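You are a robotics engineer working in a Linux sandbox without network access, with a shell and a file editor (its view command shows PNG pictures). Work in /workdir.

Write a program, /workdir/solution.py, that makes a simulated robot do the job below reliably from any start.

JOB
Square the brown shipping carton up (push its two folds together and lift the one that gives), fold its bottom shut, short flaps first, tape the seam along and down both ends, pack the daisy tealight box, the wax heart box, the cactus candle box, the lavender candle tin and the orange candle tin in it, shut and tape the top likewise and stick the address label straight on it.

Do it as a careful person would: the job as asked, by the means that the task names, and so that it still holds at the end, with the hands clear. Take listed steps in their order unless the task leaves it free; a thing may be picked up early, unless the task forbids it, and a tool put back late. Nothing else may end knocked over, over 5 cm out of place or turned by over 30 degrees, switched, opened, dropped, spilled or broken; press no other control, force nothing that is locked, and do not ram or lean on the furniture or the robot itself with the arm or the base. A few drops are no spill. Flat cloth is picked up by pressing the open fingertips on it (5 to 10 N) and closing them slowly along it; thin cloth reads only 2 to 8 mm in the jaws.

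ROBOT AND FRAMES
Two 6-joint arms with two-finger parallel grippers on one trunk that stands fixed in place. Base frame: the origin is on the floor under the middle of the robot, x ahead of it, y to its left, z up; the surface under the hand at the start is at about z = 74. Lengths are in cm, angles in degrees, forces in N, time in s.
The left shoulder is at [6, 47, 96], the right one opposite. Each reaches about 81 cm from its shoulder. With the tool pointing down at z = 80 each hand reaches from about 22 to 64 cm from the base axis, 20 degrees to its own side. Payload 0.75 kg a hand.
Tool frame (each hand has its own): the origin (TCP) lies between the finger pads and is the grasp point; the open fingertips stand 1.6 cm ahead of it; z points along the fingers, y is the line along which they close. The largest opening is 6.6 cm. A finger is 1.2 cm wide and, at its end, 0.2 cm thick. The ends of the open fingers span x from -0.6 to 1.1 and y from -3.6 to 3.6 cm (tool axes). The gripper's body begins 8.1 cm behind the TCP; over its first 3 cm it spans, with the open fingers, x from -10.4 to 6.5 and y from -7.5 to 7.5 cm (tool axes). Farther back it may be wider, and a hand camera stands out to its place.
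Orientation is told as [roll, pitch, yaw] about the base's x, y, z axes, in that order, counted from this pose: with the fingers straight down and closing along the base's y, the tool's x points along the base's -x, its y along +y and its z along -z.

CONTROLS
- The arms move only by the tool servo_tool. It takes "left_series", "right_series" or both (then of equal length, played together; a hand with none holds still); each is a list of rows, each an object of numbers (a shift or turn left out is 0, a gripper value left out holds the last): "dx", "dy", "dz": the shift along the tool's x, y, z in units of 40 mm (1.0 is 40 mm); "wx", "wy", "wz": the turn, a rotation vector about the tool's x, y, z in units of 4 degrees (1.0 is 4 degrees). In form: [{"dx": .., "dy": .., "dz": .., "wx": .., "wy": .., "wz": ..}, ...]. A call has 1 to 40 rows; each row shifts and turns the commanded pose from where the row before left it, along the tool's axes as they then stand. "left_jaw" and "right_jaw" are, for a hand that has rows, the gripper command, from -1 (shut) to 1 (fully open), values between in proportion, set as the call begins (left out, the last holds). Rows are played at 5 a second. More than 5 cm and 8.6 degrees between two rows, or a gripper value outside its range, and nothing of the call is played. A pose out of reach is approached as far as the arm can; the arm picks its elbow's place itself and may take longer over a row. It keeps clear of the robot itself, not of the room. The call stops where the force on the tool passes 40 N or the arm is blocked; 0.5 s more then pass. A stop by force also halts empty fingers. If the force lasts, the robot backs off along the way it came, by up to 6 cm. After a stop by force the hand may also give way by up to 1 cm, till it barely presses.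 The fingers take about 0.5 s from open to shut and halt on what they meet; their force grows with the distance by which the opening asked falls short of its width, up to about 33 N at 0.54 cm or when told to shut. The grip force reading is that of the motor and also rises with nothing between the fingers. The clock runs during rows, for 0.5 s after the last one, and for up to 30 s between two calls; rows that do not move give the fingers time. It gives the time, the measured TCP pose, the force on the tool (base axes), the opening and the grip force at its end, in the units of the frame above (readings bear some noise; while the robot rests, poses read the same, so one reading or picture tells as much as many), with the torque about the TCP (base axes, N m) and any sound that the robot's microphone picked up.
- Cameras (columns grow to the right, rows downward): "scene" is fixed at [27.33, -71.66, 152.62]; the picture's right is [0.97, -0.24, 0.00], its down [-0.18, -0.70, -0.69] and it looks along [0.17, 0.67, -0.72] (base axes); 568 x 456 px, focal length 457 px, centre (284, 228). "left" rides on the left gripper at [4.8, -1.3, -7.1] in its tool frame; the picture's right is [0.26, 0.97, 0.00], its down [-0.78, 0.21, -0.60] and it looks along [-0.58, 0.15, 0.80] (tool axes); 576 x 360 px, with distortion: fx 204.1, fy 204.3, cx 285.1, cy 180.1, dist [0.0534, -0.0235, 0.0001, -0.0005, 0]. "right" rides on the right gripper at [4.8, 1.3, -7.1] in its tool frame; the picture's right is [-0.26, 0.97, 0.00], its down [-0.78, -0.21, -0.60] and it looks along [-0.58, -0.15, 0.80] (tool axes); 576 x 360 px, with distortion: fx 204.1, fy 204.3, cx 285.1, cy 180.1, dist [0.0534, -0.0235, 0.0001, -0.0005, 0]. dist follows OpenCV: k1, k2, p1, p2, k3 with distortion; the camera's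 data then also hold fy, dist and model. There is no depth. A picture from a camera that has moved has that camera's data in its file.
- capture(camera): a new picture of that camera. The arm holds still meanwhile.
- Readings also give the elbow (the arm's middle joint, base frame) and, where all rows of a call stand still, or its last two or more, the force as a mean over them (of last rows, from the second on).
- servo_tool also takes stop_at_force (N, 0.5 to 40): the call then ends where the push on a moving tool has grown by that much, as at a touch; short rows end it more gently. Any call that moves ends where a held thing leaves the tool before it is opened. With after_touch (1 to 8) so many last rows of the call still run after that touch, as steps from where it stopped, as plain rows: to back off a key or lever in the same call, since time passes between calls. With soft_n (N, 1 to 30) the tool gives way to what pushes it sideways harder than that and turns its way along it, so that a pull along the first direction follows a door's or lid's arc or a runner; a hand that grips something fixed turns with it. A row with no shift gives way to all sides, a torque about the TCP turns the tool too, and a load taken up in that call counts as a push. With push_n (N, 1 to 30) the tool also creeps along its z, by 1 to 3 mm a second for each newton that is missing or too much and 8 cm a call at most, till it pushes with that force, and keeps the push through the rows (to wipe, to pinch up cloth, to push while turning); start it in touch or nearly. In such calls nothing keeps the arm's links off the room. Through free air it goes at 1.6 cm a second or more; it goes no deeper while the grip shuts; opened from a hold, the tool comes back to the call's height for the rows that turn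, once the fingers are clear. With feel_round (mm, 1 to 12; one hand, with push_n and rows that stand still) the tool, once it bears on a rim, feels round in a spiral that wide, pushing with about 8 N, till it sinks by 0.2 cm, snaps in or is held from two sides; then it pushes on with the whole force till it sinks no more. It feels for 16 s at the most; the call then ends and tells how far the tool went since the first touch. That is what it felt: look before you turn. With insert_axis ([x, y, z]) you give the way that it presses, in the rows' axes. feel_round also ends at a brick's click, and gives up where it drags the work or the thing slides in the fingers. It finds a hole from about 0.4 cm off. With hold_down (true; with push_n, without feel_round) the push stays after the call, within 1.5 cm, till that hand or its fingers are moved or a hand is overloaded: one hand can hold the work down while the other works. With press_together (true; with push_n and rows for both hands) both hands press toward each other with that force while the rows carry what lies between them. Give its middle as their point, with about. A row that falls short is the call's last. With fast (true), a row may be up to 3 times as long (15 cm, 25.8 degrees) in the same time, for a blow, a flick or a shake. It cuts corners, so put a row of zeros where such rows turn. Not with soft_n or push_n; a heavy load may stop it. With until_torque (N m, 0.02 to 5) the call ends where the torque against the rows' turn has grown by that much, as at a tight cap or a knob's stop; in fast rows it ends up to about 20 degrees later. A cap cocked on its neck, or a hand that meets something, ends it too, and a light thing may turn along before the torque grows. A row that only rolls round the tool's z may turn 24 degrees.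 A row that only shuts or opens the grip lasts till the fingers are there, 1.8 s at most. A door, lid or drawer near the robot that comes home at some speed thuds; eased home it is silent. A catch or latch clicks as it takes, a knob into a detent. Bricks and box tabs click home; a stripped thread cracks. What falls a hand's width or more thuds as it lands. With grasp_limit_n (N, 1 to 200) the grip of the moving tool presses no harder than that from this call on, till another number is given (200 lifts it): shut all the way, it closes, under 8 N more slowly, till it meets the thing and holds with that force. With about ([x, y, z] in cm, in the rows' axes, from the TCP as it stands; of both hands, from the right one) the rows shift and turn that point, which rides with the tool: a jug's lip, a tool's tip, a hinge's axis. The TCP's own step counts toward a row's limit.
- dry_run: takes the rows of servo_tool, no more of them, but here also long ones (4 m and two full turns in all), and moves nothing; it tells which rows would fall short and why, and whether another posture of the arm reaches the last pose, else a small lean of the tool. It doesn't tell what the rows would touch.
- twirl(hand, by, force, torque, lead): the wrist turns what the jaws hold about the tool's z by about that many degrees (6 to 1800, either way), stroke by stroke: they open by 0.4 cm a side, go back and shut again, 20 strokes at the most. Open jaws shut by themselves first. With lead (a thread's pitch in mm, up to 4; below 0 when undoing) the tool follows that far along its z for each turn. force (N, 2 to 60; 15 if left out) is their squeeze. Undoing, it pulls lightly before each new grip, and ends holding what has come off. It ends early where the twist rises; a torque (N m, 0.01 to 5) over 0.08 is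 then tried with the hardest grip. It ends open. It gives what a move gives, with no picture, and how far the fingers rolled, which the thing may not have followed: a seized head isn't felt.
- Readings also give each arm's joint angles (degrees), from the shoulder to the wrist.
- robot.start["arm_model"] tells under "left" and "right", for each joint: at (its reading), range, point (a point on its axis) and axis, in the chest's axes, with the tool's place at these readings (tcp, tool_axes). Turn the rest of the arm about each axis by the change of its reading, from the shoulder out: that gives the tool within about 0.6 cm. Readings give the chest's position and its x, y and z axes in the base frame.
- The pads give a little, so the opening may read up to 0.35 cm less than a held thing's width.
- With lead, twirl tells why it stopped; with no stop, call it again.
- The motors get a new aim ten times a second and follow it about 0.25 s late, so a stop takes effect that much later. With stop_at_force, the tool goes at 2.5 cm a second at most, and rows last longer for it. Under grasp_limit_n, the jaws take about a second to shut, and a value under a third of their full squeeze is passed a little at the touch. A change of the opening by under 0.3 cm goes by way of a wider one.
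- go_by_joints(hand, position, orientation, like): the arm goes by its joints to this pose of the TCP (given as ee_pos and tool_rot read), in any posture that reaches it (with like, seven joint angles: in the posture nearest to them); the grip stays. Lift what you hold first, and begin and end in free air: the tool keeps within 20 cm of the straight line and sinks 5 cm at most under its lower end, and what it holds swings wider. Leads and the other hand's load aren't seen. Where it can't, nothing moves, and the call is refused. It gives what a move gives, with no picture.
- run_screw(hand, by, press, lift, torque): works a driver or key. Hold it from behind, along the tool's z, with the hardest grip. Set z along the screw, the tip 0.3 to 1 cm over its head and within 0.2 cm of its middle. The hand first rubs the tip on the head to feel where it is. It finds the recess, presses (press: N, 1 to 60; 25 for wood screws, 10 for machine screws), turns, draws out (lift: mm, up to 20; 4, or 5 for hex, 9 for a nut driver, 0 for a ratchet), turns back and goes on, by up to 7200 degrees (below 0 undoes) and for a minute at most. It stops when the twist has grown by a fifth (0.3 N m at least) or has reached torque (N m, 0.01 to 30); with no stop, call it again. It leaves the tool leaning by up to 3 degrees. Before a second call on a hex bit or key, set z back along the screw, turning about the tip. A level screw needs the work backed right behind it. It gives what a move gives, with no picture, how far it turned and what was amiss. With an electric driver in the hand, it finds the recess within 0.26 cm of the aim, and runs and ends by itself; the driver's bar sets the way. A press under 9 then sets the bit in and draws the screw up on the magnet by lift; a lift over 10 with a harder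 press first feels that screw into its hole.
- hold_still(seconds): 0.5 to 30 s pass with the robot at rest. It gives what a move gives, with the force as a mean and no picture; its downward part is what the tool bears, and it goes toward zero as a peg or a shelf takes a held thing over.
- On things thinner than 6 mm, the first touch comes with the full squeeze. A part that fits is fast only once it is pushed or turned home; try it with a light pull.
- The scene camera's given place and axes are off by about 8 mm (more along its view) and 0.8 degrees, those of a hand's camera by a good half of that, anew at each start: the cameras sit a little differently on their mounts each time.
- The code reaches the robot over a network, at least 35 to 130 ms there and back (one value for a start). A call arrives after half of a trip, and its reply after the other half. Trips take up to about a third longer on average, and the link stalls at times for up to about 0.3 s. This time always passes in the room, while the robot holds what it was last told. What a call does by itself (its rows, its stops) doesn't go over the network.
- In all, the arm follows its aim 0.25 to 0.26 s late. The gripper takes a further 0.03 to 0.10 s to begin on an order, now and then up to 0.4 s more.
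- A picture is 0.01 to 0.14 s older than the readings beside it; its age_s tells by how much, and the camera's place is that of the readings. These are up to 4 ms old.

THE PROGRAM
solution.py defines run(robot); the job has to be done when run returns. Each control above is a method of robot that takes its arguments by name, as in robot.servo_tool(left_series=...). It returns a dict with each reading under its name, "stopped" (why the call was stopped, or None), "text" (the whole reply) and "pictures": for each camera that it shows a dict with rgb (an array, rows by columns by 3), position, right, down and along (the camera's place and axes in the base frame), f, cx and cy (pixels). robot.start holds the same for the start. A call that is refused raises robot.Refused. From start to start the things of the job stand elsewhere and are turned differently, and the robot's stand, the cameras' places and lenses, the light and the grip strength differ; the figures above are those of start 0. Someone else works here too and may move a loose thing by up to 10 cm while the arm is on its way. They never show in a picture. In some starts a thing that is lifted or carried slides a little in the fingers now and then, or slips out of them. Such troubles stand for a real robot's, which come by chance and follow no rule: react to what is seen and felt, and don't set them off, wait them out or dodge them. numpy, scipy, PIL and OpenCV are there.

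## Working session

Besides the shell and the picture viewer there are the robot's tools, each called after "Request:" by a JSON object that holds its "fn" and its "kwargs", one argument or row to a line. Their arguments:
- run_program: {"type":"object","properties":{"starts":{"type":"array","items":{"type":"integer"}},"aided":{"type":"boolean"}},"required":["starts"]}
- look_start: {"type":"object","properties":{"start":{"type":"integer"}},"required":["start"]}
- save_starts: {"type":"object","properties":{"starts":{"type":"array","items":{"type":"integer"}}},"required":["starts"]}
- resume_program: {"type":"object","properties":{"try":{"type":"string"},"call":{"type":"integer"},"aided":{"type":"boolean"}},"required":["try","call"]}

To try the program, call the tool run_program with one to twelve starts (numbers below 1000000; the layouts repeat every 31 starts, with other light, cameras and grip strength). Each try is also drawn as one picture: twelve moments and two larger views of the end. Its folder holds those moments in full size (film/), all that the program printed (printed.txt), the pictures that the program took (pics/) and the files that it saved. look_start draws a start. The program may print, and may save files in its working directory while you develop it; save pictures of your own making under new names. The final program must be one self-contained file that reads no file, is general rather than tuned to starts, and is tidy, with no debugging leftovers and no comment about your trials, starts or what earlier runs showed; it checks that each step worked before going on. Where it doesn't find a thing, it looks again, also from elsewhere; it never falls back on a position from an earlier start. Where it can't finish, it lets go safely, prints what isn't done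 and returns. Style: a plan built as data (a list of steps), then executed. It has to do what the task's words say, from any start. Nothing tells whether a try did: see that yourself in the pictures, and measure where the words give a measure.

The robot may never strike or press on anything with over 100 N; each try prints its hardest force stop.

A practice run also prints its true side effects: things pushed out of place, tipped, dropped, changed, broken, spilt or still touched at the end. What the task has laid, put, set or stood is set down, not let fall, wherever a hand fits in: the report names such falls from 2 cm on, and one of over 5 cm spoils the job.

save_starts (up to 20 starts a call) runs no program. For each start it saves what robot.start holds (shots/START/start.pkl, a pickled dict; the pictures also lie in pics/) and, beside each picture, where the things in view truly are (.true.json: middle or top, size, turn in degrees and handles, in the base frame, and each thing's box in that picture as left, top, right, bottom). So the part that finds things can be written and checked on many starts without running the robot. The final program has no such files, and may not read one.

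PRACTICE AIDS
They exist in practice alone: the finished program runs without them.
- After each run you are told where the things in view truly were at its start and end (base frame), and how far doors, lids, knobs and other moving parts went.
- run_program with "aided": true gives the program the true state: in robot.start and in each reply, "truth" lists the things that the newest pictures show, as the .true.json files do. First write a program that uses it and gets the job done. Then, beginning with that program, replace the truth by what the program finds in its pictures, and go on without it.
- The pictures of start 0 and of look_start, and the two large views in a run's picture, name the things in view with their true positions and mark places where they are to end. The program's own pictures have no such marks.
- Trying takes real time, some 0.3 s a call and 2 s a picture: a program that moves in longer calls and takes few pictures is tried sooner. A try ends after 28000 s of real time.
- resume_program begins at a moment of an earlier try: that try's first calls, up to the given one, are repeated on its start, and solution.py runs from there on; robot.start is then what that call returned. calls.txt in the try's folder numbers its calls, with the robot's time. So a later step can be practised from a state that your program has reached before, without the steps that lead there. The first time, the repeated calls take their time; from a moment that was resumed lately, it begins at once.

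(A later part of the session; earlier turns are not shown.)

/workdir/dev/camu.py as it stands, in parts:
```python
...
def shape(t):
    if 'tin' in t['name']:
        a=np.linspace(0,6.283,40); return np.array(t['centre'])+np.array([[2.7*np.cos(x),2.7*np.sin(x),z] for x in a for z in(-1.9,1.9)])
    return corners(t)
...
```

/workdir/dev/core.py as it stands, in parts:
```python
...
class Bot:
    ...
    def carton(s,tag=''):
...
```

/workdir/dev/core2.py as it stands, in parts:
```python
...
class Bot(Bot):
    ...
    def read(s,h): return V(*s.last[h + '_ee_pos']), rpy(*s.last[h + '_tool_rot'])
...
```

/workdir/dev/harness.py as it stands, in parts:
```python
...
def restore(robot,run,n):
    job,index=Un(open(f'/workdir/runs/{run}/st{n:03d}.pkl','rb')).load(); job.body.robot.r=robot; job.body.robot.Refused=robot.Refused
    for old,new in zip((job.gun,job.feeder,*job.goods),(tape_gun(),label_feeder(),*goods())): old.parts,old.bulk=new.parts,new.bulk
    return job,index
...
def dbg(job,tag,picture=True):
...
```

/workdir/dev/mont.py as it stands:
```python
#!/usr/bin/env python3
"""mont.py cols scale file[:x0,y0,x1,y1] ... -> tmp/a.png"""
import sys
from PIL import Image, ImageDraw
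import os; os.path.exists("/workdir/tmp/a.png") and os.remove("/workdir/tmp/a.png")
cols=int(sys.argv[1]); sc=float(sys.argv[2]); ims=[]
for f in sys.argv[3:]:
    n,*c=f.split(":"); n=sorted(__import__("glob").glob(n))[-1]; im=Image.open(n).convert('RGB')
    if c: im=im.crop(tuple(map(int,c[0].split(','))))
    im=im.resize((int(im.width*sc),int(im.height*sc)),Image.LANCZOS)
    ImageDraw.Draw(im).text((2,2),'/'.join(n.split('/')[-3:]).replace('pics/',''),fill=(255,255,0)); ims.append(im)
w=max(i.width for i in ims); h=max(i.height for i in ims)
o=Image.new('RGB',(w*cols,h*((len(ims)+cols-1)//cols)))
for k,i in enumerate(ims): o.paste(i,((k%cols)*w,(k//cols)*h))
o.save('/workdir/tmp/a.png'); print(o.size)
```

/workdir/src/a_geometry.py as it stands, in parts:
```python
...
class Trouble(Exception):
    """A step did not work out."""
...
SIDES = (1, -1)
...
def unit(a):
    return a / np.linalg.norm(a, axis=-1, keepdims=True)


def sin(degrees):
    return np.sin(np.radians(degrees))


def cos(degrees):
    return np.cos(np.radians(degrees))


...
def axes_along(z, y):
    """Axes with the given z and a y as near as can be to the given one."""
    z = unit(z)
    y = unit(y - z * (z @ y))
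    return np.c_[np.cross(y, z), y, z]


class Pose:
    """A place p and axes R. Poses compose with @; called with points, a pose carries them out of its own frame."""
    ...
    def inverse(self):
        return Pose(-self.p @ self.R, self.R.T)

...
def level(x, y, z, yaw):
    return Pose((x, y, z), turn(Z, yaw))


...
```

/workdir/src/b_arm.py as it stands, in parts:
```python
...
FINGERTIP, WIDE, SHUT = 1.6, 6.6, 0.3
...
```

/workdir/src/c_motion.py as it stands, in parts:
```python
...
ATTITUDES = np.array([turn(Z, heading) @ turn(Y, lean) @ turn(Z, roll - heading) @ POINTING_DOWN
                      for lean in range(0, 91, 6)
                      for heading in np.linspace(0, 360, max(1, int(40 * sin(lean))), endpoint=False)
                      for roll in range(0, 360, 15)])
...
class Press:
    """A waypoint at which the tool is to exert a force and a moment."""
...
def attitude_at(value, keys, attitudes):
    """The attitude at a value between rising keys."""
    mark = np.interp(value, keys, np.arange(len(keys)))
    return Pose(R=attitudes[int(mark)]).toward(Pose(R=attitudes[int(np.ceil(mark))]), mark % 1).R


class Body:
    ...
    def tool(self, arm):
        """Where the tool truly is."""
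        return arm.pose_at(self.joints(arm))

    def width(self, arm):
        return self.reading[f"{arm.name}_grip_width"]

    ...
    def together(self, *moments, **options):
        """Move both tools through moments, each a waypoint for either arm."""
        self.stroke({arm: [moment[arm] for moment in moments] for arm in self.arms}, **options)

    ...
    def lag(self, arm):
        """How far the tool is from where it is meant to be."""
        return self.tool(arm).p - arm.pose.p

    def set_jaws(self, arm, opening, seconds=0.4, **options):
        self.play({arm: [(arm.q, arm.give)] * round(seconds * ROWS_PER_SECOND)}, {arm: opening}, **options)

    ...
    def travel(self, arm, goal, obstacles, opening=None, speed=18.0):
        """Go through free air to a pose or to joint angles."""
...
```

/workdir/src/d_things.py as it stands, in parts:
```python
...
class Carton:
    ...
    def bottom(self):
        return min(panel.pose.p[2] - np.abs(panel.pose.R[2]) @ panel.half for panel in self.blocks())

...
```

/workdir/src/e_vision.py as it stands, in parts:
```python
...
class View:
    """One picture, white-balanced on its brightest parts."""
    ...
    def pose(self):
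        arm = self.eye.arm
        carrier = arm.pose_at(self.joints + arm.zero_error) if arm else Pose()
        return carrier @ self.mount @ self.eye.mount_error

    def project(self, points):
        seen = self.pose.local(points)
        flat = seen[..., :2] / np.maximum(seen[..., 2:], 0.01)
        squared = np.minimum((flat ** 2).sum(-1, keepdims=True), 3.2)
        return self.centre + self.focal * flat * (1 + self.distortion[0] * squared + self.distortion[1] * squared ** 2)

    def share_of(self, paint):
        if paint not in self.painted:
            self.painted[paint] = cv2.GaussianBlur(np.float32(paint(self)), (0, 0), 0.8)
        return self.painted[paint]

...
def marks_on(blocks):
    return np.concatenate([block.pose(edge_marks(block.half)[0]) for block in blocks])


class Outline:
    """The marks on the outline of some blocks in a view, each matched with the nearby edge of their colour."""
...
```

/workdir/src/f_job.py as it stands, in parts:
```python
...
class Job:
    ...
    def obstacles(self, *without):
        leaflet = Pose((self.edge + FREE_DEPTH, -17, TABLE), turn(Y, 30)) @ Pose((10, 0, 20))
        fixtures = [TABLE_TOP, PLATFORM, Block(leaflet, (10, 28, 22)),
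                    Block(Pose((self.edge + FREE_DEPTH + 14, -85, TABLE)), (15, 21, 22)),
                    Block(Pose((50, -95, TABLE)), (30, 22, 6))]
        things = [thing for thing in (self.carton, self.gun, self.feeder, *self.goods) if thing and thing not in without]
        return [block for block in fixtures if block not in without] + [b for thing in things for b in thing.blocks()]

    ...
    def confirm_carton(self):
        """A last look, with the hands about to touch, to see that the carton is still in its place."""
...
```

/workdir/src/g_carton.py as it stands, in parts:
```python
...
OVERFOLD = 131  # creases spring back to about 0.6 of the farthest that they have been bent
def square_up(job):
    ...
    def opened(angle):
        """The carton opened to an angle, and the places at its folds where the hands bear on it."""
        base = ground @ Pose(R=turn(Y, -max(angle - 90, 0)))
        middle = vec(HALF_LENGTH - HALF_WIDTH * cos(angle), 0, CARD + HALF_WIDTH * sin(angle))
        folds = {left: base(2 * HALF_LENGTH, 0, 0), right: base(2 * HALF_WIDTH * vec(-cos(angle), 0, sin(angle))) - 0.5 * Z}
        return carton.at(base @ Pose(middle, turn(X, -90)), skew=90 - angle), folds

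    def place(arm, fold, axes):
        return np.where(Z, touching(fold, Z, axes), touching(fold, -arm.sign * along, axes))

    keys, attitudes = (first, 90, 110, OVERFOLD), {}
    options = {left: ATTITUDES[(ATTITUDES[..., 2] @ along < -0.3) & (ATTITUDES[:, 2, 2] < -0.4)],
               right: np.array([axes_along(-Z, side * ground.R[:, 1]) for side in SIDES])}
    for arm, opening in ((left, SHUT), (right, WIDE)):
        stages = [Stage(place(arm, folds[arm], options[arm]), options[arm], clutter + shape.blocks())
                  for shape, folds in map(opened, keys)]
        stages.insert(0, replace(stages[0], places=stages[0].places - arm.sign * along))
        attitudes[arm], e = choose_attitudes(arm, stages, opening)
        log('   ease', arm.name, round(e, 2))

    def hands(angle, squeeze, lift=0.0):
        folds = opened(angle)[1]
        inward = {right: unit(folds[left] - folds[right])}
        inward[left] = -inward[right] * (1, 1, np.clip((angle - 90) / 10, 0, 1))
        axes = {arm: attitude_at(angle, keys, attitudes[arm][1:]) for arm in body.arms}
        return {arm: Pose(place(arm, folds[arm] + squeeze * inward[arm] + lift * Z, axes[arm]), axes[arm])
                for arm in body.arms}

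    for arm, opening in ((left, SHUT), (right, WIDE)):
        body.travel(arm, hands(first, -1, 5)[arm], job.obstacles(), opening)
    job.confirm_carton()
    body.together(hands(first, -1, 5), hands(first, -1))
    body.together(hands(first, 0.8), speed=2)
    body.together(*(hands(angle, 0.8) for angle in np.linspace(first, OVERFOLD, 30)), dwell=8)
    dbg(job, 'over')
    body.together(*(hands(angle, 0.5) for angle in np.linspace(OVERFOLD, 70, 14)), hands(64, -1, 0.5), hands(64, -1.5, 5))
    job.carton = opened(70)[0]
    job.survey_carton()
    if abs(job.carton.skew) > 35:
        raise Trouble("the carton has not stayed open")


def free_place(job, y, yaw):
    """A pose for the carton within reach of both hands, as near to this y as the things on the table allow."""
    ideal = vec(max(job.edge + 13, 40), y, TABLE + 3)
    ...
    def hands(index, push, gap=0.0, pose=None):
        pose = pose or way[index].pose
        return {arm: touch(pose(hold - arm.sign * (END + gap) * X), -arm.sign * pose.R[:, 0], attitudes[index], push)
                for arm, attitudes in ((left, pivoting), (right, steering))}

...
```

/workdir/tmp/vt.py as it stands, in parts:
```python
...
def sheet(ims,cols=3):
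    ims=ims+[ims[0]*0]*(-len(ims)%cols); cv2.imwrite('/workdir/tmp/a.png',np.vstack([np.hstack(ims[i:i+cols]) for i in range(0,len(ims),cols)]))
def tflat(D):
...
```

Request:
{"fn": "run_program", "kwargs": {
  "starts": [0,11],
  "aided": true
}}

```text
start 0: the program ran to its end; ended at 129 s after 57 calls; force stops 0; side effects: none; picture: runs/047_start0/film.png
truly, at the start (base frame, cm): brown shipping carton middle [44.3, -13.3, 74.2], turned -73.0 degrees; daisy tealight box middle [44.3, 22.4, 75.2], turned -118.0 degrees; brown shipping carton inside top [40.0, -14.6, 82.8], turned -73.0 degrees; wax heart box middle [33.8, 15.2, 75.3], turned 15.0 degrees; cactus candle box middle [48.7, 12.1, 76.0], turned 119.0 degrees; lavender candle tin middle [31.0, 5.6, 75.9], turned 174.0 degrees; orange candle tin middle [59.4, 23.6, 75.9], turned -81.0 degrees; address label middle [58.9, 12.2, 81.5], turned -92.0 degrees; brown shipping carton left bottom flap middle [34.6, -12.6, 74.9], turned to 0.0 degrees (shut 90.0, open 0.0); brown shipping carton front bottom flap middle [35.3, -16.1, 74.2], turned to 0.0 degrees (shut 90.0, open 0.0); brown shipping carton left wall middle [43.2, -10.0, 74.9], turned to 2.0 degrees (shut 90.0, open 0.0); label feeder middle [61.5, 12.1, 77.7], turned -92.0 degrees; brown shipping carton left top flap middle [51.8, -7.3, 74.9], turned to 0.0 degrees (shut 90.0, open 0.0); brown shipping carton front top flap middle [53.2, -10.5, 74.2], turned to 0.0 degrees (shut 90.0, open 0.0); brown shipping carton back bottom flap middle [40.4, -32.3, 75.2], turned to 0.0 degrees (shut 90.0, open 0.0); brown shipping carton back wall middle [49.3, -29.5, 75.2], turned to 178.0 degrees (shut 90.0, open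 0.0)
truly, at the end (base frame, cm): brown shipping carton middle [44.3, -12.8, 78.6], turned -73.0 degrees; wax heart box middle [33.8, 15.2, 75.3], turned 15.0 degrees; cactus candle box middle [48.7, 12.1, 76.0], turned 119.0 degrees; lavender candle tin middle [31.0, 5.6, 75.9], turned 174.0 degrees; orange candle tin middle [59.4, 23.6, 75.9], turned -81.0 degrees; address label middle [58.9, 12.2, 81.5], turned -92.0 degrees; brown shipping carton left wall middle [43.3, -9.4, 78.0], turned to 2.0 degrees (shut 90.0, open 0.0); brown shipping carton right wall middle [49.8, -30.9, 86.6], turned to 2.0 degrees (shut 90.0, open 0.0); brown shipping carton left top flap middle [51.9, -6.9, 78.0], turned to 0.0 degrees (shut 90.0, open 0.0); brown shipping carton left bottom flap middle [34.7, -12.0, 78.0], turned to 0.0 degrees (shut 90.0, open 0.0); brown shipping carton right bottom flap middle [41.2, -33.5, 86.6], turned to -0.0 degrees (shut 90.0, open 0.0); brown shipping carton back wall middle [48.8, -27.5, 85.9], turned to 178.0 degrees (shut 90.0, open 0.0); brown shipping carton front top flap middle [53.3, -10.1, 78.6], turned to 0.0 degrees (shut 90.0, open 0.0); brown shipping carton front bottom flap middle [35.3, -15.5, 78.6], turned to 0.0 degrees (shut 90.0, open 0.0); brown shipping carton back bottom flap middle [39.8, -30.2, 85.9], turned to 0.0 degrees (shut 90.0, open 0.0); brown shipping carton back top flap middle [57.7, -24.8, 85.9], turned to 0.0 degrees (shut 90.0, open 0.0)
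truly, parts that move: brown shipping carton left bottom flap turns from 90 (shut) to 0 (open) degrees: 0 at the start, 0 to 0 on the way, 0 at the end; brown shipping carton front bottom flap turns from 90 (shut) to 0 (open) degrees: 0 at the start, 0 to 0 on the way, 0 at the end; brown shipping carton left wall turns from 90 (shut) to 0 (open) degrees: 2 at the start, 2 to 2 on the way, 2 at the end; brown shipping carton left top flap turns from 90 (shut) to 0 (open) degrees: 0 at the start, 0 to 0 on the way, 0 at the end; brown shipping carton front top flap turns from 90 (shut) to 0 (open) degrees: 0 at the start, 0 to 0 on the way, 0 at the end; brown shipping carton back bottom flap turns from 90 (shut) to 0 (open) degrees: 0 at the start, 0 to 0 on the way, 0 at the end; brown shipping carton back wall turns from 90 (shut) to 0 (open) degrees: 178 at the start, 178 to 178 on the way, 178 at the end; brown shipping carton right bottom flap turns from 90 (shut) to 0 (open) degrees: -0 at the start, -0 to -0 on the way, -0 at the end
Could not square the carton up: a move ended early: stopped in row 31 (right hand): the arm was blocked (hand on something outside); the commanded pose is now the measured one.

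start 11: the program ran to its end; ended at 206 s after 83 calls; force stops 0; side effects: none; picture: runs/047_start11/film.png
truly, at the start (base frame, cm): brown shipping carton middle [41.7, -11.5, 74.2], turned -84.0 degrees; daisy tealight box middle [42.2, 21.9, 75.2], turned -75.0 degrees; brown shipping carton inside top [37.3, -11.9, 82.8], turned -84.0 degrees; wax heart box middle [33.7, 25.1, 75.3], turned -82.0 degrees; cactus candle box middle [31.8, 11.5, 76.0], turned -38.0 degrees; lavender candle tin middle [46.2, 9.4, 75.9], turned -85.0 degrees; orange candle tin middle [59.5, 24.9, 75.9], turned 122.0 degrees; address label middle [57.1, 12.1, 81.5], turned -80.0 degrees; brown shipping carton left bottom flap middle [32.4, -8.9, 74.9], turned to 0.0 degrees (shut 90.0, open 0.0); brown shipping carton front bottom flap middle [32.4, -12.4, 74.2], turned to 0.0 degrees (shut 90.0, open 0.0); brown shipping carton left wall middle [41.4, -8.0, 74.9], turned to 2.0 degrees (shut 90.0, open 0.0); brown shipping carton back bottom flap middle [34.0, -29.3, 75.2], turned to 0.0 degrees (shut 90.0, open 0.0); brown shipping carton left top flap middle [50.3, -7.1, 74.9], turned to 0.0 degrees (shut 90.0, open 0.0); label feeder middle [59.7, 12.6, 77.7], turned -80.0 degrees; brown shipping carton front top flap middle [51.1, -10.6, 74.2], turned to 0.0 degrees (shut 90.0, open 0.0); brown shipping carton back wall middle [43.4, -28.4, 75.2], turned to 178.0 degrees (shut 90.0, open 0.0)
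truly, at the end (base frame, cm): brown shipping carton middle [32.6, -20.4, 87.6], turned -52.0 degrees; daisy tealight box middle [42.2, 21.9, 75.2], turned -75.0 degrees; brown shipping carton inside top [39.4, -15.0, 92.1], turned -52.0 degrees; wax heart box middle [33.7, 25.1, 75.3], turned -82.0 degrees; cactus candle box middle [31.8, 11.5, 76.0], turned -38.0 degrees; lavender candle tin middle [46.2, 9.4, 75.9], turned -85.0 degrees; orange candle tin middle [59.5, 24.9, 75.9], turned 122.0 degrees; address label middle [57.1, 12.1, 81.5], turned -80.0 degrees; brown shipping carton left bottom flap middle [31.7, -5.3, 96.6], turned to -0.0 degrees (shut 90.0, open 0.0); brown shipping carton right bottom flap middle [46.8, -24.5, 96.6], turned to -0.0 degrees (shut 90.0, open 0.0); brown shipping carton front bottom flap middle [32.6, -20.4, 97.0], turned to 0.1 degrees (shut 90.0, open 0.0); brown shipping carton back bottom flap middle [46.0, -9.4, 97.0], turned to 0.0 degrees (shut 90.0, open 0.0); brown shipping carton left wall middle [31.7, -5.3, 87.6], turned to 91.1 degrees (shut 90.0, open 0.0); brown shipping carton right wall middle [46.8, -24.5, 87.6], turned to 91.1 degrees (shut 90.0, open 0.0); brown shipping carton back wall middle [46.0, -9.4, 87.6], turned to 88.9 degrees (shut 90.0, open 0.0); brown shipping carton left top flap middle [31.7, -5.3, 78.7], turned to -0.0 degrees (shut 90.0, open 0.0)
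truly, parts that move: brown shipping carton left bottom flap turns from 90 (shut) to 0 (open) degrees: 0 at the start, 0 to 0 on the way, -0 at the end; brown shipping carton front bottom flap turns from 90 (shut) to 0 (open) degrees: 0 at the start, 0 to 0.1 on the way, 0.1 at the end; brown shipping carton left wall turns from 90 (shut) to 0 (open) degrees: 2 at the start, 2 to 135 on the way, 91.1 at the end; brown shipping carton back bottom flap turns from 90 (shut) to 0 (open) degrees: 0 at the start, 0 to 0 on the way, 0 at the end; brown shipping carton left top flap turns from 90 (shut) to 0 (open) degrees: 0 at the start, 0 to 0 on the way, -0 at the end; brown shipping carton front top flap turns from 90 (shut) to 0 (open) degrees: 0 at the start, 0 to 1.1 on the way, 1.1 at the end; brown shipping carton back wall turns from 90 (shut) to 0 (open) degrees: 178 at the start, 45 to 178 on the way, 88.9 at the end; brown shipping carton back top flap turns from 90 (shut) to 0 (open) degrees: 0 at the start, 0 to 0.4 on the way, 0.4 at the end
```

```bash
cd /workdir && for d in $(ls -d runs/047*); do echo $d; dev/lg $d; done
```

```text
runs/047_start0
 cal 0.98 24.5 [0. -0.4 0.8 -0.5 0. 1.2 0.2 -0. -0.1] [0.1 0.1 -0.3 -0.1 -1.1 1. -0.4 0.1 0.]
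 state d=[-0.1 0.1 0.] dyaw=-0 tilt 0 lW 2 B:0,-0,0,0 T:?,?,?,?
== mark 34 t=86.6 cpu=4 next 1: find the things on the table
 find tape gun [44.8 -54.21 76.9] 8.7 [0.07 0.06 0.45] 0.97
 find label feeder [58.98 12.43 81.5] -2.2 [0.04 0.03 0.4] 0.76
 find daisy tealight box [44.23 22.62 75.2] 62.5 [0.05 0.06 1.01] 0.96
 find wax heart box [33.79 15.34 75.3] 15.7 [0.06 0.06 1.23] 0.83
 find cactus candle box [48.73 12.3 76.] 28.2 [0.07 0.06 1.8] 0.72
 find lavender candle tin [30.94 6.08 75.9] 0.0 [0.05 0.13 0.] 1.0
 find orange candle tin [59.45 23.67 75.9] 0.0 [0.08 0.08 0.] 0.74
 state lW 2 B:0,-0,0,0 T:0,?,0,? lavend [0.1 -0.5 0.] -0
== mark 43 t=101.0 cpu=5 next 2: square the carton up
 carton 0 [46.87 -21.31 74.65] 107.5 88.0 [0. 0. 1. 2.] [0.03 0.03 0.14 0.] 0.99
 ease left 1.41
 ease right 1.27
 carton 0 [46.87 -21.38 74.65] 107.4 88.0 [0. 1. 0. 0.] [0.06 0.04 0.21 0.] 0.98
 TEXT 56 ['stopped in row 31 (right hand): the arm was blocked (hand on something outside); the commanded pose is now the measured one']
#57 !!TROUBLE a move ended early: stopped in row 31 (right hand): the arm was blocked (hand on something outside); the commanded pose is now the measured one ['square_up', 'together', 'stroke', 'play'] d=[0.4 -0.1 4.5] dyaw=-0 til
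wall 113 cpu 6
runs/047_start11
 cal 0.97 25.5 [0.3 -0.1 -0.2 -1.1 -1.8 2.9 0.2 -0.2 -0.1] [-0.3 0. -0.4 2.6 -2.7 3. -0.2 -0.7 0.1]
 state d=[0.3 0.9 0.] dyaw=0 tilt 0 B:?,?,?,0 T:?,?,?,0
== mark 35 t=98.1 cpu=4 next 1: find the things on the table
 find tape gun [39.97 -58.06 76.9] 18.4 [0.06 0.06 0.43] 0.96
 find label feeder [58.13 12.16 81.5] 10.3 [0.05 0.03 0.42] 0.9
 find daisy tealight box [43.22 21.97 75.2] 104.2 [0.05 0.07 1.09] 0.99
 find wax heart box [34.58 25.11 75.3] 99.2 [0.06 0.06 1.33] 0.99
 find cactus candle box [32.66 11.5 76.] 52.5 [0.08 0.07 1.56] 0.74
 find lavender candle tin [47.18 9.35 75.9] 0.0 [0.05 0.05 0.] 0.99
 find orange candle tin [60.66 25.03 75.9] 0.0 [0.09 0.05 0.] 1.0
 state d=[0.3 0.9 0.] dyaw=0 tilt 0 lW 2 B:0,-0,?,? T:0,?,0,? tape g [-0.9 0.3 0.] -0 label [-1. -0.1 0.] -0 daisy [-1. -0.1 0.] 1 wax he [-0.9 -0. 0.] -1 cactus [-0.9 0. 0.] -1 lavend [-1. 0. 0.] 0 orange [-1.2 -0.1 0.] 0
== mark 44 t=111.4 cpu=5 next 2: square the carton up
 carton 0 [43.5 -20.1 74.76] 95.7 88.0 [0. -1. 1. -0.] [0.04 0.03 0.14 0.] 0.99
 ease left 0.96
 ease right 1.5
 carton 0 [43.47 -20.13 74.68] 95.6 88.0 [0. -0. 1. -0.] [0.06 0.04 0.17 0.] 1.0
#60 over d=[-5.7 0. 5.9] dyaw=-2 tilt 30 lW 135 rW 135 B:0,-0,?,0 T:0,-0,?,? lag [1. 0.7 0.] [0.3 -1.5 -0.6]
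 carton 0 [43.46 -15.06 82.93] 95.7 -1.9 [1. 0. -1. -4.] [0.06 0.06 0.29 0.27] 0.96
 state d=[0.2 1. -0.1] dyaw=0 tilt 0 lW 91 rW 91 B:-0,-0,0,0 T:-0,?,?,0 tape g [-0.9 0.3 0.] -0 label [-1. -0.1 0.] -0 daisy [-1. -0.1 0.] 1 wax he [-0.9 -0. 0.] -1 cactus [-0.9 0. 0.] -1 lavend [-1. 0. 0.] 0 orange [-1.2 -0.1 0.]
== mark 67 t=168.7 cpu=6 next 3: stand the carton bottom up
 carry [40. -15.] [1.2, 1.5, 0.6, 1.5, 0.4] 1.5
 carton 0 [43.46 -15.02 82.93] 95.9 -1.9 [-0. -0. -1. -3.] [0.07 0.06 0.46 0.42] 0.92
#74 held d=[0.4 0.8 -0.1] dyaw=-1 tilt 0 lW 90 rW 90 B:-0,-0,?,0 T:-0,-0,?,0 lag [0.6 -0.1 0.1] [-0.1 -0.2 0.3]
#76 down d=[0.5 0.5 0.] dyaw=-2 tilt 90 lW 91 rW 91 B:-0,-0,?,0 T:-0,-0,?,0 lag [0.5 0. 0.2] [0.1 -0.3 0.4]
 carton 0 [40.33 -15.13 87.55] 128.9 -0.9 [-2. 2. -0. -0.] [0.04 0.04 0.21 0.45] 0.9
 state d=[0.9 0.7 0.] dyaw=-1 tilt 90 lW 91 rW 91 B:-0,-0,0,0 T:-0,?,?,? tape g [-0.9 0.3 0.] -0 label [-1. -0.1 0.] -0 daisy [-1. -0.1 0.] 1 wax he [-0.9 -0. 0.] -1 cactus [-0.9 0. 0.] -1 lavend [-1. 0. 0.] 0 orange [-1.2 -0.1 0.
== mark 83 t=205.4 cpu=9 next 4: fold the bottom's short flaps
FINISHED
wall 167 cpu 9
```

```bash
cd /workdir && ls runs/047_start0/film runs/047_start0 | head -70 | tr '\n' ' '; tail -8 runs/047_start0/calls.txt; python3 dev/mont.py 2 1.3 runs/047_start0/film/*1[01]* 
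```

```text
runs/047_start0: c003_s.json c003_s.png c005_l.json c005_l.png c007_l.json c007_l.png c009_l.json c009_l.png c011_l.json c011_l.png c013_l.json c013_l.png c015_l.json c015_l.png c017_l.json c017_l.png c020_r.json c020_r.png c022_r.json c022_r.png c024_r.json c024_r.png c026_r.json c026_r.png c028_r.json c028_r.png c030_r.json c030_r.png c032_r.json c032_r.png c034_s.json c034_s.png c036_s.json c036_s.png c037_r.json c037_r.png c039_s.json c039_s.png c041_l.json c041_l.png c043_l.json c043_l.png c046_s.json c046_s.png c047_l.json c047_l.png c048_r.json c048_r.png c051_s.json c051_s.png c052_l.json c052_l.png c053_r.json c053_r.png c057_s.json c057_s.png calls.txt film film.png log.txt pics printed.txt rec.pkl solution.py st034.pkl st043.pkl  runs/047_start0/film: 00_0s.png 50 117.7 s servo_tool
51 117.8 s capture
52 117.9 s capture
53 118.0 s capture
54 120.2 s servo_tool
55 121.8 s servo_tool
56 128.6 s servo_tool
57 128.7 s capture
(1664, 1040)
```

View /workdir/runs/047_start0/film.png

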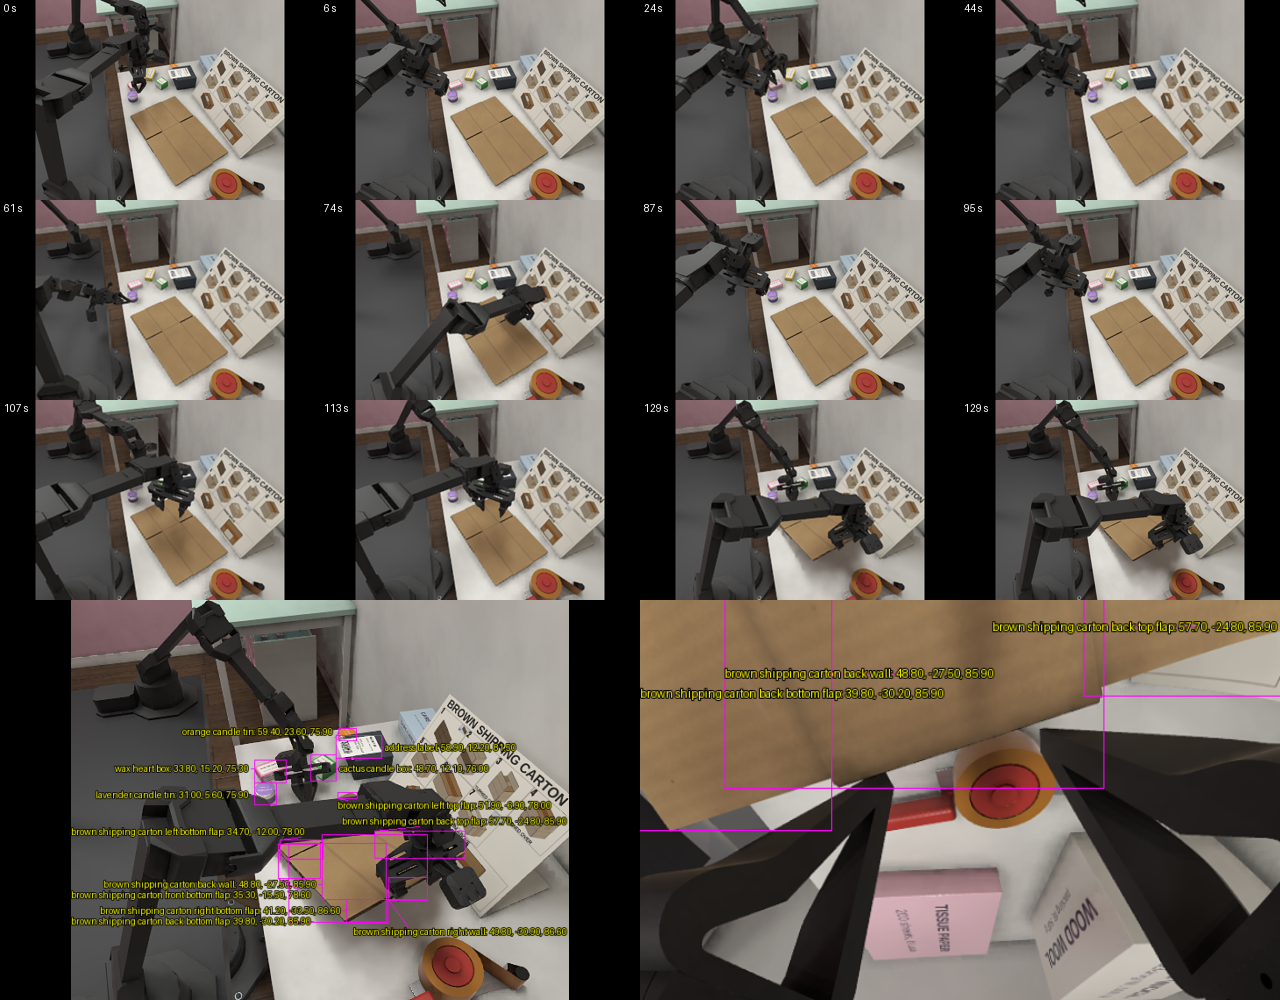

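```bash
cd /workdir && cat > dev/rr.py <<'EOF'
"""offline helpers: load(run) -> dict n->reading ; job_at(run,n)"""
import sys,os,glob,pickle; sys.dont_write_bytecode=True
os.makedirs('/workdir/tmp/off',exist_ok=True); os.chdir('/workdir/tmp/off')
for f in sorted(glob.glob('/workdir/src/*.py'))+['/workdir/dev/harness.py']: exec(compile(open(f).read(),f,'exec'))
log=print
def load(run):
    out={}; f=open(f'/workdir/runs/{run}/rec.pkl','rb'); last={}
    try:
        while 1:
            n,r=pickle.load(f); last={**last,**r}; out[n]=dict(last,T={t['name'].replace('brown shipping ','').replace('carton ',''):t for t in r.get('truth') or []})
    except EOFError: return out
class Dummy: Refused=KeyError
def job_at(run,n=None):
    n=n or int(sorted(glob.glob(f'/workdir/runs/{run}/st*.pkl'))[-1][-7:-4]); return restore(Dummy(),run,n)[0]
def view(job,run,n,R=None):
    f=glob.glob(f'/workdir/runs/{run}/c{n:03d}_?.png')[0]; eye={'s':job.scene,'l':job.eyes[job.left],'r':job.eyes[job.right]}[f[-5]]
    return View(eye,dict(json.load(open(f[:-3]+'json')),rgb=cv2.imread(f)[...,::-1]),(R or load(run))[n])
def draw(v,parts,size=300,reach=.6):
    hsv=cv2.merge([v.hue,v.saturation,v.value]); im=np.clip(cv2.cvtColor(hsv,cv2.COLOR_HSV2BGR)*215,0,255)
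    m=np.dstack([v.hidden*120.,v.share_of(parts[0][1])*255,v.share_of(parts[0][1])*255]); P=np.concatenate([v.project(marks_on(b)) for b,_ in parts])
    P=np.clip(P,0,im.shape[1::-1]); c=(P.min(0)+P.max(0))/2; k=size/((P.max(0)-P.min(0)).max()*1.2+20); A=np.c_[np.eye(2)*k,size/2-c*k]
    im,m=[cv2.warpAffine(np.uint8(i),A,(size,size)) for i in(im,m)]
    for b,p in parts:
        o=Outline(v,b,p,reach)
        for q in v.project(marks_on(b)): cv2.circle(im,tuple(np.int32(np.clip(q*k+A[:,2],-9,9999)).tolist()),0,(255,0,0),-1)
        for q in o.edges: cv2.circle(m,tuple(np.int32(q*k+A[:,2]).tolist()),1,(0,0,255),-1)
    return np.hstack([im,m])
def sheet(ims,cols=3):
    ims=ims+[ims[0]*0]*(-len(ims)%cols); cv2.imwrite('/workdir/tmp/a.png',np.vstack([np.hstack(ims[i:i+cols]) for i in range(0,len(ims),cols)]))
EOF
cat > tmp/t.py <<'EOF'
exec(open('/workdir/dev/rr.py').read())
for run,m,ns in(('047_start0',43,(54,55,56)),('047_start11',44,(55,56,57))):
    R=load(run); j=job_at(run,m); G=level(*j.carton.pose.p[:2],74,j.carton.pose.yaw)
    for n in ns:
        j.body.reading=R[n]
        for a in j.body.arms:
            t=G.inverse()@j.body.tool(a); w=j.body.width(a)/2+.2
            print(run,n,a.name,'z',t.R[:,2],'y',t.R[:,1],'w',j.body.width(a),[tuple(t(x,y,1.6)[[0,2]].round(2).tolist()) for x in(-.2,1) for y in(-w,w)],R[n][a.name+'_force'])
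EOF
python3 tmp/t.py
```

```text
047_start0 54 left z [-0.7   0.26 -0.66] y [-0.59 -0.73  0.34] w 0.32 [(21.76, 0.72), (21.33, 0.97), (22.24, -0.08), (21.81, 0.17)] [-8.2, 7.2, 4.5]
047_start0 54 right z [ 0.  0. -1.] y [-0.01 -1.   -0.  ] w 6.58 [(-22.58, 0.07), (-22.67, 0.05), (-21.38, 0.07), (-21.47, 0.05)] [-2.9, -1.2, 7.6]
047_start0 55 left z [-0.69  0.25 -0.67] y [-0.59 -0.73  0.34] w 0.25 [(20.32, 0.72), (19.93, 0.94), (20.81, -0.07), (20.42, 0.15)] [-13.4, 17.5, 10.4]
047_start0 55 right z [-0.01 -0.   -1.  ] y [-0.01 -1.    0.  ] w 6.62 [(-22.01, 0.31), (-22.11, 0.33), (-20.81, 0.29), (-20.92, 0.32)] [15.2, -6.5, -5.7]
047_start0 56 left z [-0.7   0.25 -0.67] y [-0.59 -0.73  0.33] w 0.32 [(20.4, 0.68), (19.97, 0.92), (20.89, -0.11), (20.46, 0.13)] [-4.6, 4.5, 3.4]
047_start0 56 right z [-0.06 -0.02 -1.  ] y [-0.07 -1.    0.03] w 6.62 [(-18.74, 15.84), (-19.24, 16.02), (-17.54, 15.77), (-18.04, 15.95)] [0.8, 0.0, 1.0]
047_start11 55 left z [-0.59  0.01 -0.81] y [-0.13  0.99  0.11] w 0.22 [(22.31, 0.31), (22.23, 0.38), (21.35, 1.0), (21.28, 1.07)] [-6.8, 6.3, 4.5]
047_start11 55 right z [-0.01  0.01 -1.  ] y [-0.   -1.   -0.01] w 6.45 [(-22.81, 0.28), (-22.83, 0.24), (-21.61, 0.28), (-21.63, 0.23)] [-6.1, -0.8, 18.3]
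047_start11 56 left z [-0.6   0.01 -0.8 ] y [-0.13  0.99  0.11] w 0.22 [(20.45, 0.49), (20.37, 0.56), (19.49, 1.19), (19.41, 1.26)] [-8.0, 8.1, 4.4]
047_start11 56 right z [-0.02  0.01 -1.  ] y [-0.04 -1.   -0.01] w 6.51 [(-22.34, 0.22), (-22.63, 0.17), (-21.15, 0.2), (-21.43, 0.15)] [-11.4, -14.3, 15.7]
047_start11 57 left z [-0.66 -0.03 -0.75] y [-0.14  0.99  0.08] w 0.15 [(21.19, 0.42), (21.12, 0.47), (20.31, 1.21), (20.23, 1.26)] [8.6, -2.7, -9.7]
047_start11 57 right z [-0.   -0.01 -1.  ] y [-0.   -1.    0.01] w 6.58 [(-4.65, 16.46), (-4.67, 16.51), (-3.45, 16.46), (-3.47, 16.51)] [-6.8, -6.1, 9.7]
```

```bash
cd /workdir && python3 - <<'EOF'
s=open('src/g_carton.py').read()
s=s.replace("""    options = {left: ATTITUDES[(ATTITUDES[..., 2] @ along < -0.3) & (ATTITUDES[:, 2, 2] < -0.4)],
""","""    options = {left: np.array([axes_along(-sin(lean) * along - cos(lean) * Z, side * along)
                               for lean in range(24, 46, 3) for side in SIDES]),
""")
s=s.replace("""    body.together(*(hands(angle, 0.8) for angle in np.linspace(first, OVERFOLD, 30)), dwell=8)
""","""    for angle in (4, 7, 10, 14, 18, 24, 30):
        body.together(hands(angle, 0.8)); dbg(job, f'a{angle} {body.tool(left)(0.4,0,1.6)[2]-74:.2f}', False)
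    raise KeyboardInterrupt
    body.together(*(hands(angle, 0.8) for angle in np.linspace(first, OVERFOLD, 30)), dwell=8)
""")
open('src/g_carton.py','w').write(s)
EOF
dev/b UNTIL=4 STOP_ON_TROUBLE=1 "RESUME='047_start0',43"
```

```text
(no output)
```

Request:
{"fn": "resume_program", "kwargs": {
  "try": "047_start0",
  "call": 43,
  "aided": true
}}

```text
start 0: the program ran to its end; ended at 124 s after 19 calls; force stops 0; side effects: parcel back is still touched; parcel left is still touched; picture: runs/048_start0/film.png
truly, at the start (base frame, cm): brown shipping carton middle [44.3, -13.3, 74.2], turned -73.0 degrees; daisy tealight box middle [44.3, 22.4, 75.2], turned -118.0 degrees; brown shipping carton inside top [40.0, -14.6, 82.8], turned -73.0 degrees; wax heart box middle [33.8, 15.2, 75.3], turned 15.0 degrees; cactus candle box middle [48.7, 12.1, 76.0], turned 119.0 degrees; lavender candle tin middle [31.0, 5.6, 75.9], turned 174.0 degrees; orange candle tin middle [59.4, 23.6, 75.9], turned -81.0 degrees; address label middle [58.9, 12.2, 81.5], turned -92.0 degrees; brown shipping carton left bottom flap middle [34.6, -12.6, 74.9], turned to 0.0 degrees (shut 90.0, open 0.0); brown shipping carton front bottom flap middle [35.3, -16.1, 74.2], turned to 0.0 degrees (shut 90.0, open 0.0); brown shipping carton left wall middle [43.2, -10.0, 74.9], turned to 2.0 degrees (shut 90.0, open 0.0); label feeder middle [61.5, 12.1, 77.7], turned -92.0 degrees; brown shipping carton left top flap middle [51.8, -7.3, 74.9], turned to 0.0 degrees (shut 90.0, open 0.0); brown shipping carton front top flap middle [53.2, -10.5, 74.2], turned to 0.0 degrees (shut 90.0, open 0.0); brown shipping carton back bottom flap middle [40.4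, -32.3, 75.2], turned to 0.0 degrees (shut 90.0, open 0.0); brown shipping carton back wall middle [49.3, -29.5, 75.2], turned to 178.0 degrees (shut 90.0, open 0.0)
truly, at the end (base frame, cm): brown shipping carton middle [44.4, -13.4, 76.6], turned -73.0 degrees; daisy tealight box middle [44.3, 22.4, 75.2], turned -118.0 degrees; brown shipping carton inside top [39.6, -13.0, 85.1], turned -73.0 degrees; wax heart box middle [33.8, 15.2, 75.3], turned 15.0 degrees; cactus candle box middle [48.7, 12.1, 76.0], turned 119.0 degrees; lavender candle tin middle [31.0, 5.6, 75.9], turned 174.0 degrees; orange candle tin middle [59.4, 23.6, 75.9], turned -81.0 degrees; address label middle [58.9, 12.2, 81.5], turned -92.0 degrees; brown shipping carton left wall middle [43.3, -9.9, 76.6], turned to 2.0 degrees (shut 90.0, open 0.0); red tape gun middle [53.9, -51.2, 76.9], turned 9.0 degrees; brown shipping carton left top flap middle [51.9, -7.3, 76.6], turned to 0.0 degrees (shut 90.0, open 0.0); brown shipping carton left bottom flap middle [34.7, -12.6, 76.6], turned to 0.0 degrees (shut 90.0, open 0.0); brown shipping carton back wall middle [49.2, -29.1, 81.1], turned to 178.0 degrees (shut 90.0, open 0.0); brown shipping carton right bottom flap middle [41.6, -35.1, 81.2], turned to -0.0 degrees (shut 90.0, open 0.0); brown shipping carton front bottom flap middle [35.4, -16.1, 76.6], turned to 0.0 degrees (shut 90.0, open 0.0); brown shipping carton back bottom flap middle [40.2, -31.8, 81.1], turned to 0.0 degrees (shut 90.0, open 0.0)
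truly, parts that move: brown shipping carton left bottom flap turns from 90 (shut) to 0 (open) degrees: 0 at the start, 0 to 0 on the way, 0 at the end; brown shipping carton front bottom flap turns from 90 (shut) to 0 (open) degrees: 0 at the start, 0 to 0 on the way, 0 at the end; brown shipping carton left wall turns from 90 (shut) to 0 (open) degrees: 2 at the start, 2 to 2 on the way, 2 at the end; brown shipping carton left top flap turns from 90 (shut) to 0 (open) degrees: 0 at the start, 0 to 0 on the way, 0 at the end; brown shipping carton front top flap turns from 90 (shut) to 0 (open) degrees: 0 at the start, 0 to 0 on the way, 0 at the end; brown shipping carton back bottom flap turns from 90 (shut) to 0 (open) degrees: 0 at the start, 0 to 0 on the way, 0 at the end; brown shipping carton back wall turns from 90 (shut) to 0 (open) degrees: 178 at the start, 178 to 178 on the way, 178 at the end; brown shipping carton right bottom flap turns from 90 (shut) to 0 (open) degrees: -0 at the start, -0 to -0 on the way, -0 at the end
```

```bash
cd /workdir && dev/lg
```

```text
 carton 0 [46.87 -21.31 74.65] 107.5 88.0 [-0. 1. 1. 2.] [0.03 0.03 0.14 0.] 0.99
 ease left 0.74
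 ease right 1.26
 carton 0 [46.85 -21.37 74.65] 107.3 88.0 [-0. 1. 1. -0.] [0.06 0.04 0.21 0.] 0.98
#56 a4 0.53 d=[-0.3 0. 0.2] dyaw=-0 tilt 1 lW 2 B:0,-0,?,0 T:0,?,0,? lag [0.3 0.2 0.4] [0.4 -1.3 0.4]
#57 a7 0.55 d=[-0.4 0. 0.5] dyaw=-0 tilt 3 lW 2 B:0,-0,?,0 T:0,?,0,? lag [0.3 0.1 0.4] [0.4 -1.3 0.4]
#58 a10 0.58 d=[-0.4 0. 0.7] dyaw=-0 tilt 4 lW 2 B:0,-0,?,0 T:0,?,0,? lag [0.4 0.1 0.5] [0.3 -1.4 0.2]
#59 a14 0.55 d=[-0.4 0. 1.1] dyaw=-0 tilt 5 lW 2 B:0,-0,0,? T:0,?,0,? lag [0.4 0.1 0.4] [0.3 -1.6 0.3]
#60 a18 0.52 d=[-0.4 0. 1.4] dyaw=-0 tilt 7 lW 2 B:0,-0,0,? T:0,?,0,? lag [0.3 0.1 0.4] [0.3 -1.8 0.4]
#61 a24 0.54 d=[-0.3 0. 1.9] dyaw=-0 tilt 10 lW 2 B:0,-0,0,? T:0,?,0,? lag [0.4 0.2 0.4] [0.4 -2. 0.7]
#62 a30 0.65 d=[-0.2 -0. 2.4] dyaw=-0 tilt 12 lW 2 B:0,-0,0,? T:0,?,0,? lag [0.4 0.2 0.5] [0.7 -2.4 0.8]
wall 17 cpu 2
```

```bash
cd /workdir && python3 - <<'EOF'
s=open('src/g_carton.py').read()
s=s.replace("""    for angle in (4, 7, 10, 14, 18, 24, 30):
        body.together(hands(angle, 0.8)); dbg(job, f'a{angle} {body.tool(left)(0.4,0,1.6)[2]-74:.2f}', False)
""","""    for angle in (2, 4, 7, 10, 14, 18, 24, 30):
        body.together(hp(angle, 10, 5)); dbg(job, f'a{angle} {body.tool(left)(0.4,0,1.6)[2]-74:.2f}', False)
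""")
s=s.replace("""    body.together(hands(first, 0.8), speed=2)
""","""    def hp(angle, F, down, s=0):
        h = hands(angle, s)
        return {left: Press(h[left], -F * along - down * Z), right: Press(h[right], F * along)}
    body.set_jaws(left, 0)
    body.together(hp(first, 0, 5, -0.5), speed=2); dbg(job, f'table {body.tool(left)(0.4,0,1.6)[2]-74:.2f}', False)
""")
open('src/g_carton.py','w').write(s)
EOF
dev/b UNTIL=4 STOP_ON_TROUBLE=1 "RESUME='047_start0',43"
```

```text
(no output)
```

Request:
{"fn": "resume_program", "kwargs": {
  "try": "047_start0",
  "call": 43,
  "aided": true
}}

```text
start 0: the program ran to its end; ended at 126 s after 21 calls; force stops 0; side effects: parcel is still touched; parcel right is still touched; picture: runs/049_start0/film.png
truly, at the start (base frame, cm): brown shipping carton middle [44.3, -13.3, 74.2], turned -73.0 degrees; daisy tealight box middle [44.3, 22.4, 75.2], turned -118.0 degrees; brown shipping carton inside top [40.0, -14.6, 82.8], turned -73.0 degrees; wax heart box middle [33.8, 15.2, 75.3], turned 15.0 degrees; cactus candle box middle [48.7, 12.1, 76.0], turned 119.0 degrees; lavender candle tin middle [31.0, 5.6, 75.9], turned 174.0 degrees; orange candle tin middle [59.4, 23.6, 75.9], turned -81.0 degrees; address label middle [58.9, 12.2, 81.5], turned -92.0 degrees; brown shipping carton left bottom flap middle [34.6, -12.6, 74.9], turned to 0.0 degrees (shut 90.0, open 0.0); brown shipping carton front bottom flap middle [35.3, -16.1, 74.2], turned to 0.0 degrees (shut 90.0, open 0.0); brown shipping carton left wall middle [43.2, -10.0, 74.9], turned to 2.0 degrees (shut 90.0, open 0.0); label feeder middle [61.5, 12.1, 77.7], turned -92.0 degrees; brown shipping carton left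 top flap middle [51.8, -7.3, 74.9], turned to 0.0 degrees (shut 90.0, open 0.0); brown shipping carton front top flap middle [53.2, -10.5, 74.2], turned to 0.0 degrees (shut 90.0, open 0.0); brown shipping carton back bottom flap middle [40.4, -32.3, 75.2], turned to 0.0 degrees (shut 90.0, open 0.0); brown shipping carton back wall middle [49.3, -29.5, 75.2], turned to 178.0 degrees (shut 90.0, open 0.0)
truly, at the end (base frame, cm): brown shipping carton middle [44.2, -13.3, 74.2], turned -72.0 degrees; daisy tealight box middle [44.3, 22.4, 75.2], turned -118.0 degrees; wax heart box middle [33.8, 15.2, 75.3], turned 15.0 degrees; cactus candle box middle [48.7, 12.1, 76.0], turned 119.0 degrees; lavender candle tin middle [31.0, 5.6, 75.9], turned 174.0 degrees; orange candle tin middle [59.4, 23.6, 75.9], turned -81.0 degrees; address label middle [58.9, 12.2, 81.5], turned -92.0 degrees; brown shipping carton left wall middle [42.7, -8.5, 79.2], turned to 33.7 degrees (shut 90.0, open 0.0); brown shipping carton left top flap middle [51.2, -5.7, 79.2], turned to 0.0 degrees (shut 90.0, open 0.0); brown shipping carton left bottom flap middle [34.1, -11.2, 79.2], turned to 0.0 degrees (shut 90.0, open 0.0); brown shipping carton back wall middle [48.5, -26.7, 84.0], turned to 146.3 degrees (shut 90.0, open 0.0); brown shipping carton right bottom flap middle [41.5, -34.3, 78.9], turned to 0.0 degrees (shut 90.0, open 0.0); red tape gun middle [53.9, -51.2, 76.9], turned 9.0 degrees; brown shipping carton back bottom flap middle [39.6, -29.6, 84.0], turned to 0.0 degrees (shut 90.0, open 0.0); brown shipping carton back top flap middle [57.5, -23.8, 84.0], turned to 0.0 degrees (shut 90.0, open 0.0); brown shipping carton front bottom flap middle [35.3, -16.1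, 74.2], turned to 0.2 degrees (shut 90.0, open 0.0)
truly, parts that move: brown shipping carton left bottom flap turns from 90 (shut) to 0 (open) degrees: 0 at the start, 0 to 0 on the way, 0 at the end; brown shipping carton front bottom flap turns from 90 (shut) to 0 (open) degrees: 0 at the start, 0 to 0.2 on the way, 0.2 at the end; brown shipping carton left wall turns from 90 (shut) to 0 (open) degrees: 2 at the start, 2 to 33.7 on the way, 33.7 at the end; brown shipping carton left top flap turns from 90 (shut) to 0 (open) degrees: 0 at the start, 0 to 0 on the way, 0 at the end; brown shipping carton front top flap turns from 90 (shut) to 0 (open) degrees: 0 at the start, 0 to 0.2 on the way, 0.2 at the end; brown shipping carton back bottom flap turns from 90 (shut) to 0 (open) degrees: 0 at the start, 0 to 0 on the way, 0 at the end; brown shipping carton back wall turns from 90 (shut) to 0 (open) degrees: 178 at the start, 146.3 to 178 on the way, 146.3 at the end; brown shipping carton right bottom flap turns from 90 (shut) to 0 (open) degrees: -0 at the start, -0 to -0 on the way, 0 at the end
```

```bash
cd /workdir && dev/lg
```

```text
 carton 0 [46.87 -21.31 74.65] 107.5 88.0 [-0. 0. 1. 2.] [0.04 0.03 0.14 0.] 0.99
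 ease left 0.74
 ease right 1.27
 carton 0 [46.82 -21.39 74.71] 107.4 88.0 [-0. 0. -0. 0.] [0.06 0.04 0.21 0.] 1.0
#56 table -0.02 d=[-0.1 0. 0.] dyaw=-0 tilt 0 lW 2 B:0,-0,?,0 T:0,?,0,? lag [0.2 0.3 -0.1] [0.1 -0.7 -0.1]
#57 a2 0.07 d=[0.1 0.1 0.] dyaw=-0 tilt 0 lW 2 B:0,0,0,? T:0,?,0,? lag [-0.3 -0.1 -0.] [-0. -0.1 -0.1]
#58 a4 -0.02 d=[0. 0.1 0.3] dyaw=-0 tilt 1 lW 2 B:0,0,0,? T:0,?,0,? lag [-0.3 -0.1 -0.1] [-0.1 -0.1 0.3]
#59 a7 -0.00 d=[0. 0.1 0.5] dyaw=-0 tilt 3 lW 2 B:0,0,0,? T:0,?,0,? lag [-0.2 -0.1 -0.1] [-0.1 -0.2 0.3]
#60 a10 0.04 d=[0. 0. 0.5] dyaw=-0 tilt 2 lW 5 B:0,0,0,? T:0,?,0,? lag [-0.1 -0.2 -0.1] [-0.1 -0.3 0.3]
#61 a14 0.02 d=[-0.1 0.1 0.] dyaw=-0 tilt 0 lW 15 B:0,0,0,? T:0,?,0,? lag [-0.2 -0.2 -0.1] [-0.1 -0.2 0.3]
#62 a18 0.10 d=[-0.1 0.1 0.] dyaw=-0 tilt 0 lW 20 B:0,0,?,? T:0,?,0,0 lag [-0.1 -0.3 -0.] [-0.1 -0.1 0.5]
#63 a24 0.05 d=[-0.1 0. 0.] dyaw=-0 tilt 0 lW 26 B:0,0,?,? T:0,?,0,0 lag [-0.1 -0.3 -0.1] [0. 0.1 0.6]
#64 a30 0.08 d=[-0.1 0.1 0.] dyaw=1 tilt 0 lW 34 B:0,0,?,0 T:0,?,0,? lag [-0.2 -0.2 -0.] [0.1 0.3 0.8]
wall 18 cpu 2
```

```bash
cd /workdir && python3 - <<'EOF'
s=open('src/g_carton.py').read()
a=s.index("    def hands(angle, squeeze, lift=0.0):"); b=s.index("    dbg(job, 'over')")
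s=s[:a]+'''    def hands(angle, squeeze, lift=0.0):
        folds = opened(angle)[1]
        inward = {right: unit(folds[left] - folds[right])}
        inward[left] = -inward[right] * (1, 1, np.clip((angle - 90) / 10, 0, 1))
        axes = {arm: attitude_at(angle, keys, attitudes[arm][1:]) for arm in body.arms}
        return {arm: Pose(place(arm, folds[arm] + squeeze * inward[arm] + lift * Z, axes[arm]), axes[arm])
                for arm in body.arms}

    def pressed(poses, force):
        """A flat carton only buckles open if its left fold is pushed at the very bottom."""
        return {left: Press(poses[left], -force * along - 5 * Z), right: Press(poses[right], force * along)}

    for arm, opening in ((left, 0), (right, WIDE)):
        body.travel(arm, hands(first, -1, 5)[arm], job.obstacles(), opening)
    job.confirm_carton()
    body.together(hands(first, -1, 5), hands(first, -1), pressed(hands(first, -0.6), 0))
    body.together(*(pressed(hands(angle, 0), 13) for angle in (first, 12)), speed=2, dwell=2.4)
    body.together(*(pressed(hands(angle, 0), 9) for angle in (20, 28, 36)), speed=2)
    dbg(job, 'popped', False)
    if (body.lag(left) - body.lag(right)) @ along > 1.2:
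        body.together(hands(first, 0.5), hands(first, -1))
        raise Trouble("the carton has stayed flat")
    body.together(*(hands(angle, 0.8) for angle in np.linspace(40, OVERFOLD, 22)), dwell=8)
'''+s[b:]
open('src/g_carton.py','w').write(s)
EOF
dev/b STOP_ON_TROUBLE=1
```

```text
(no output)
```

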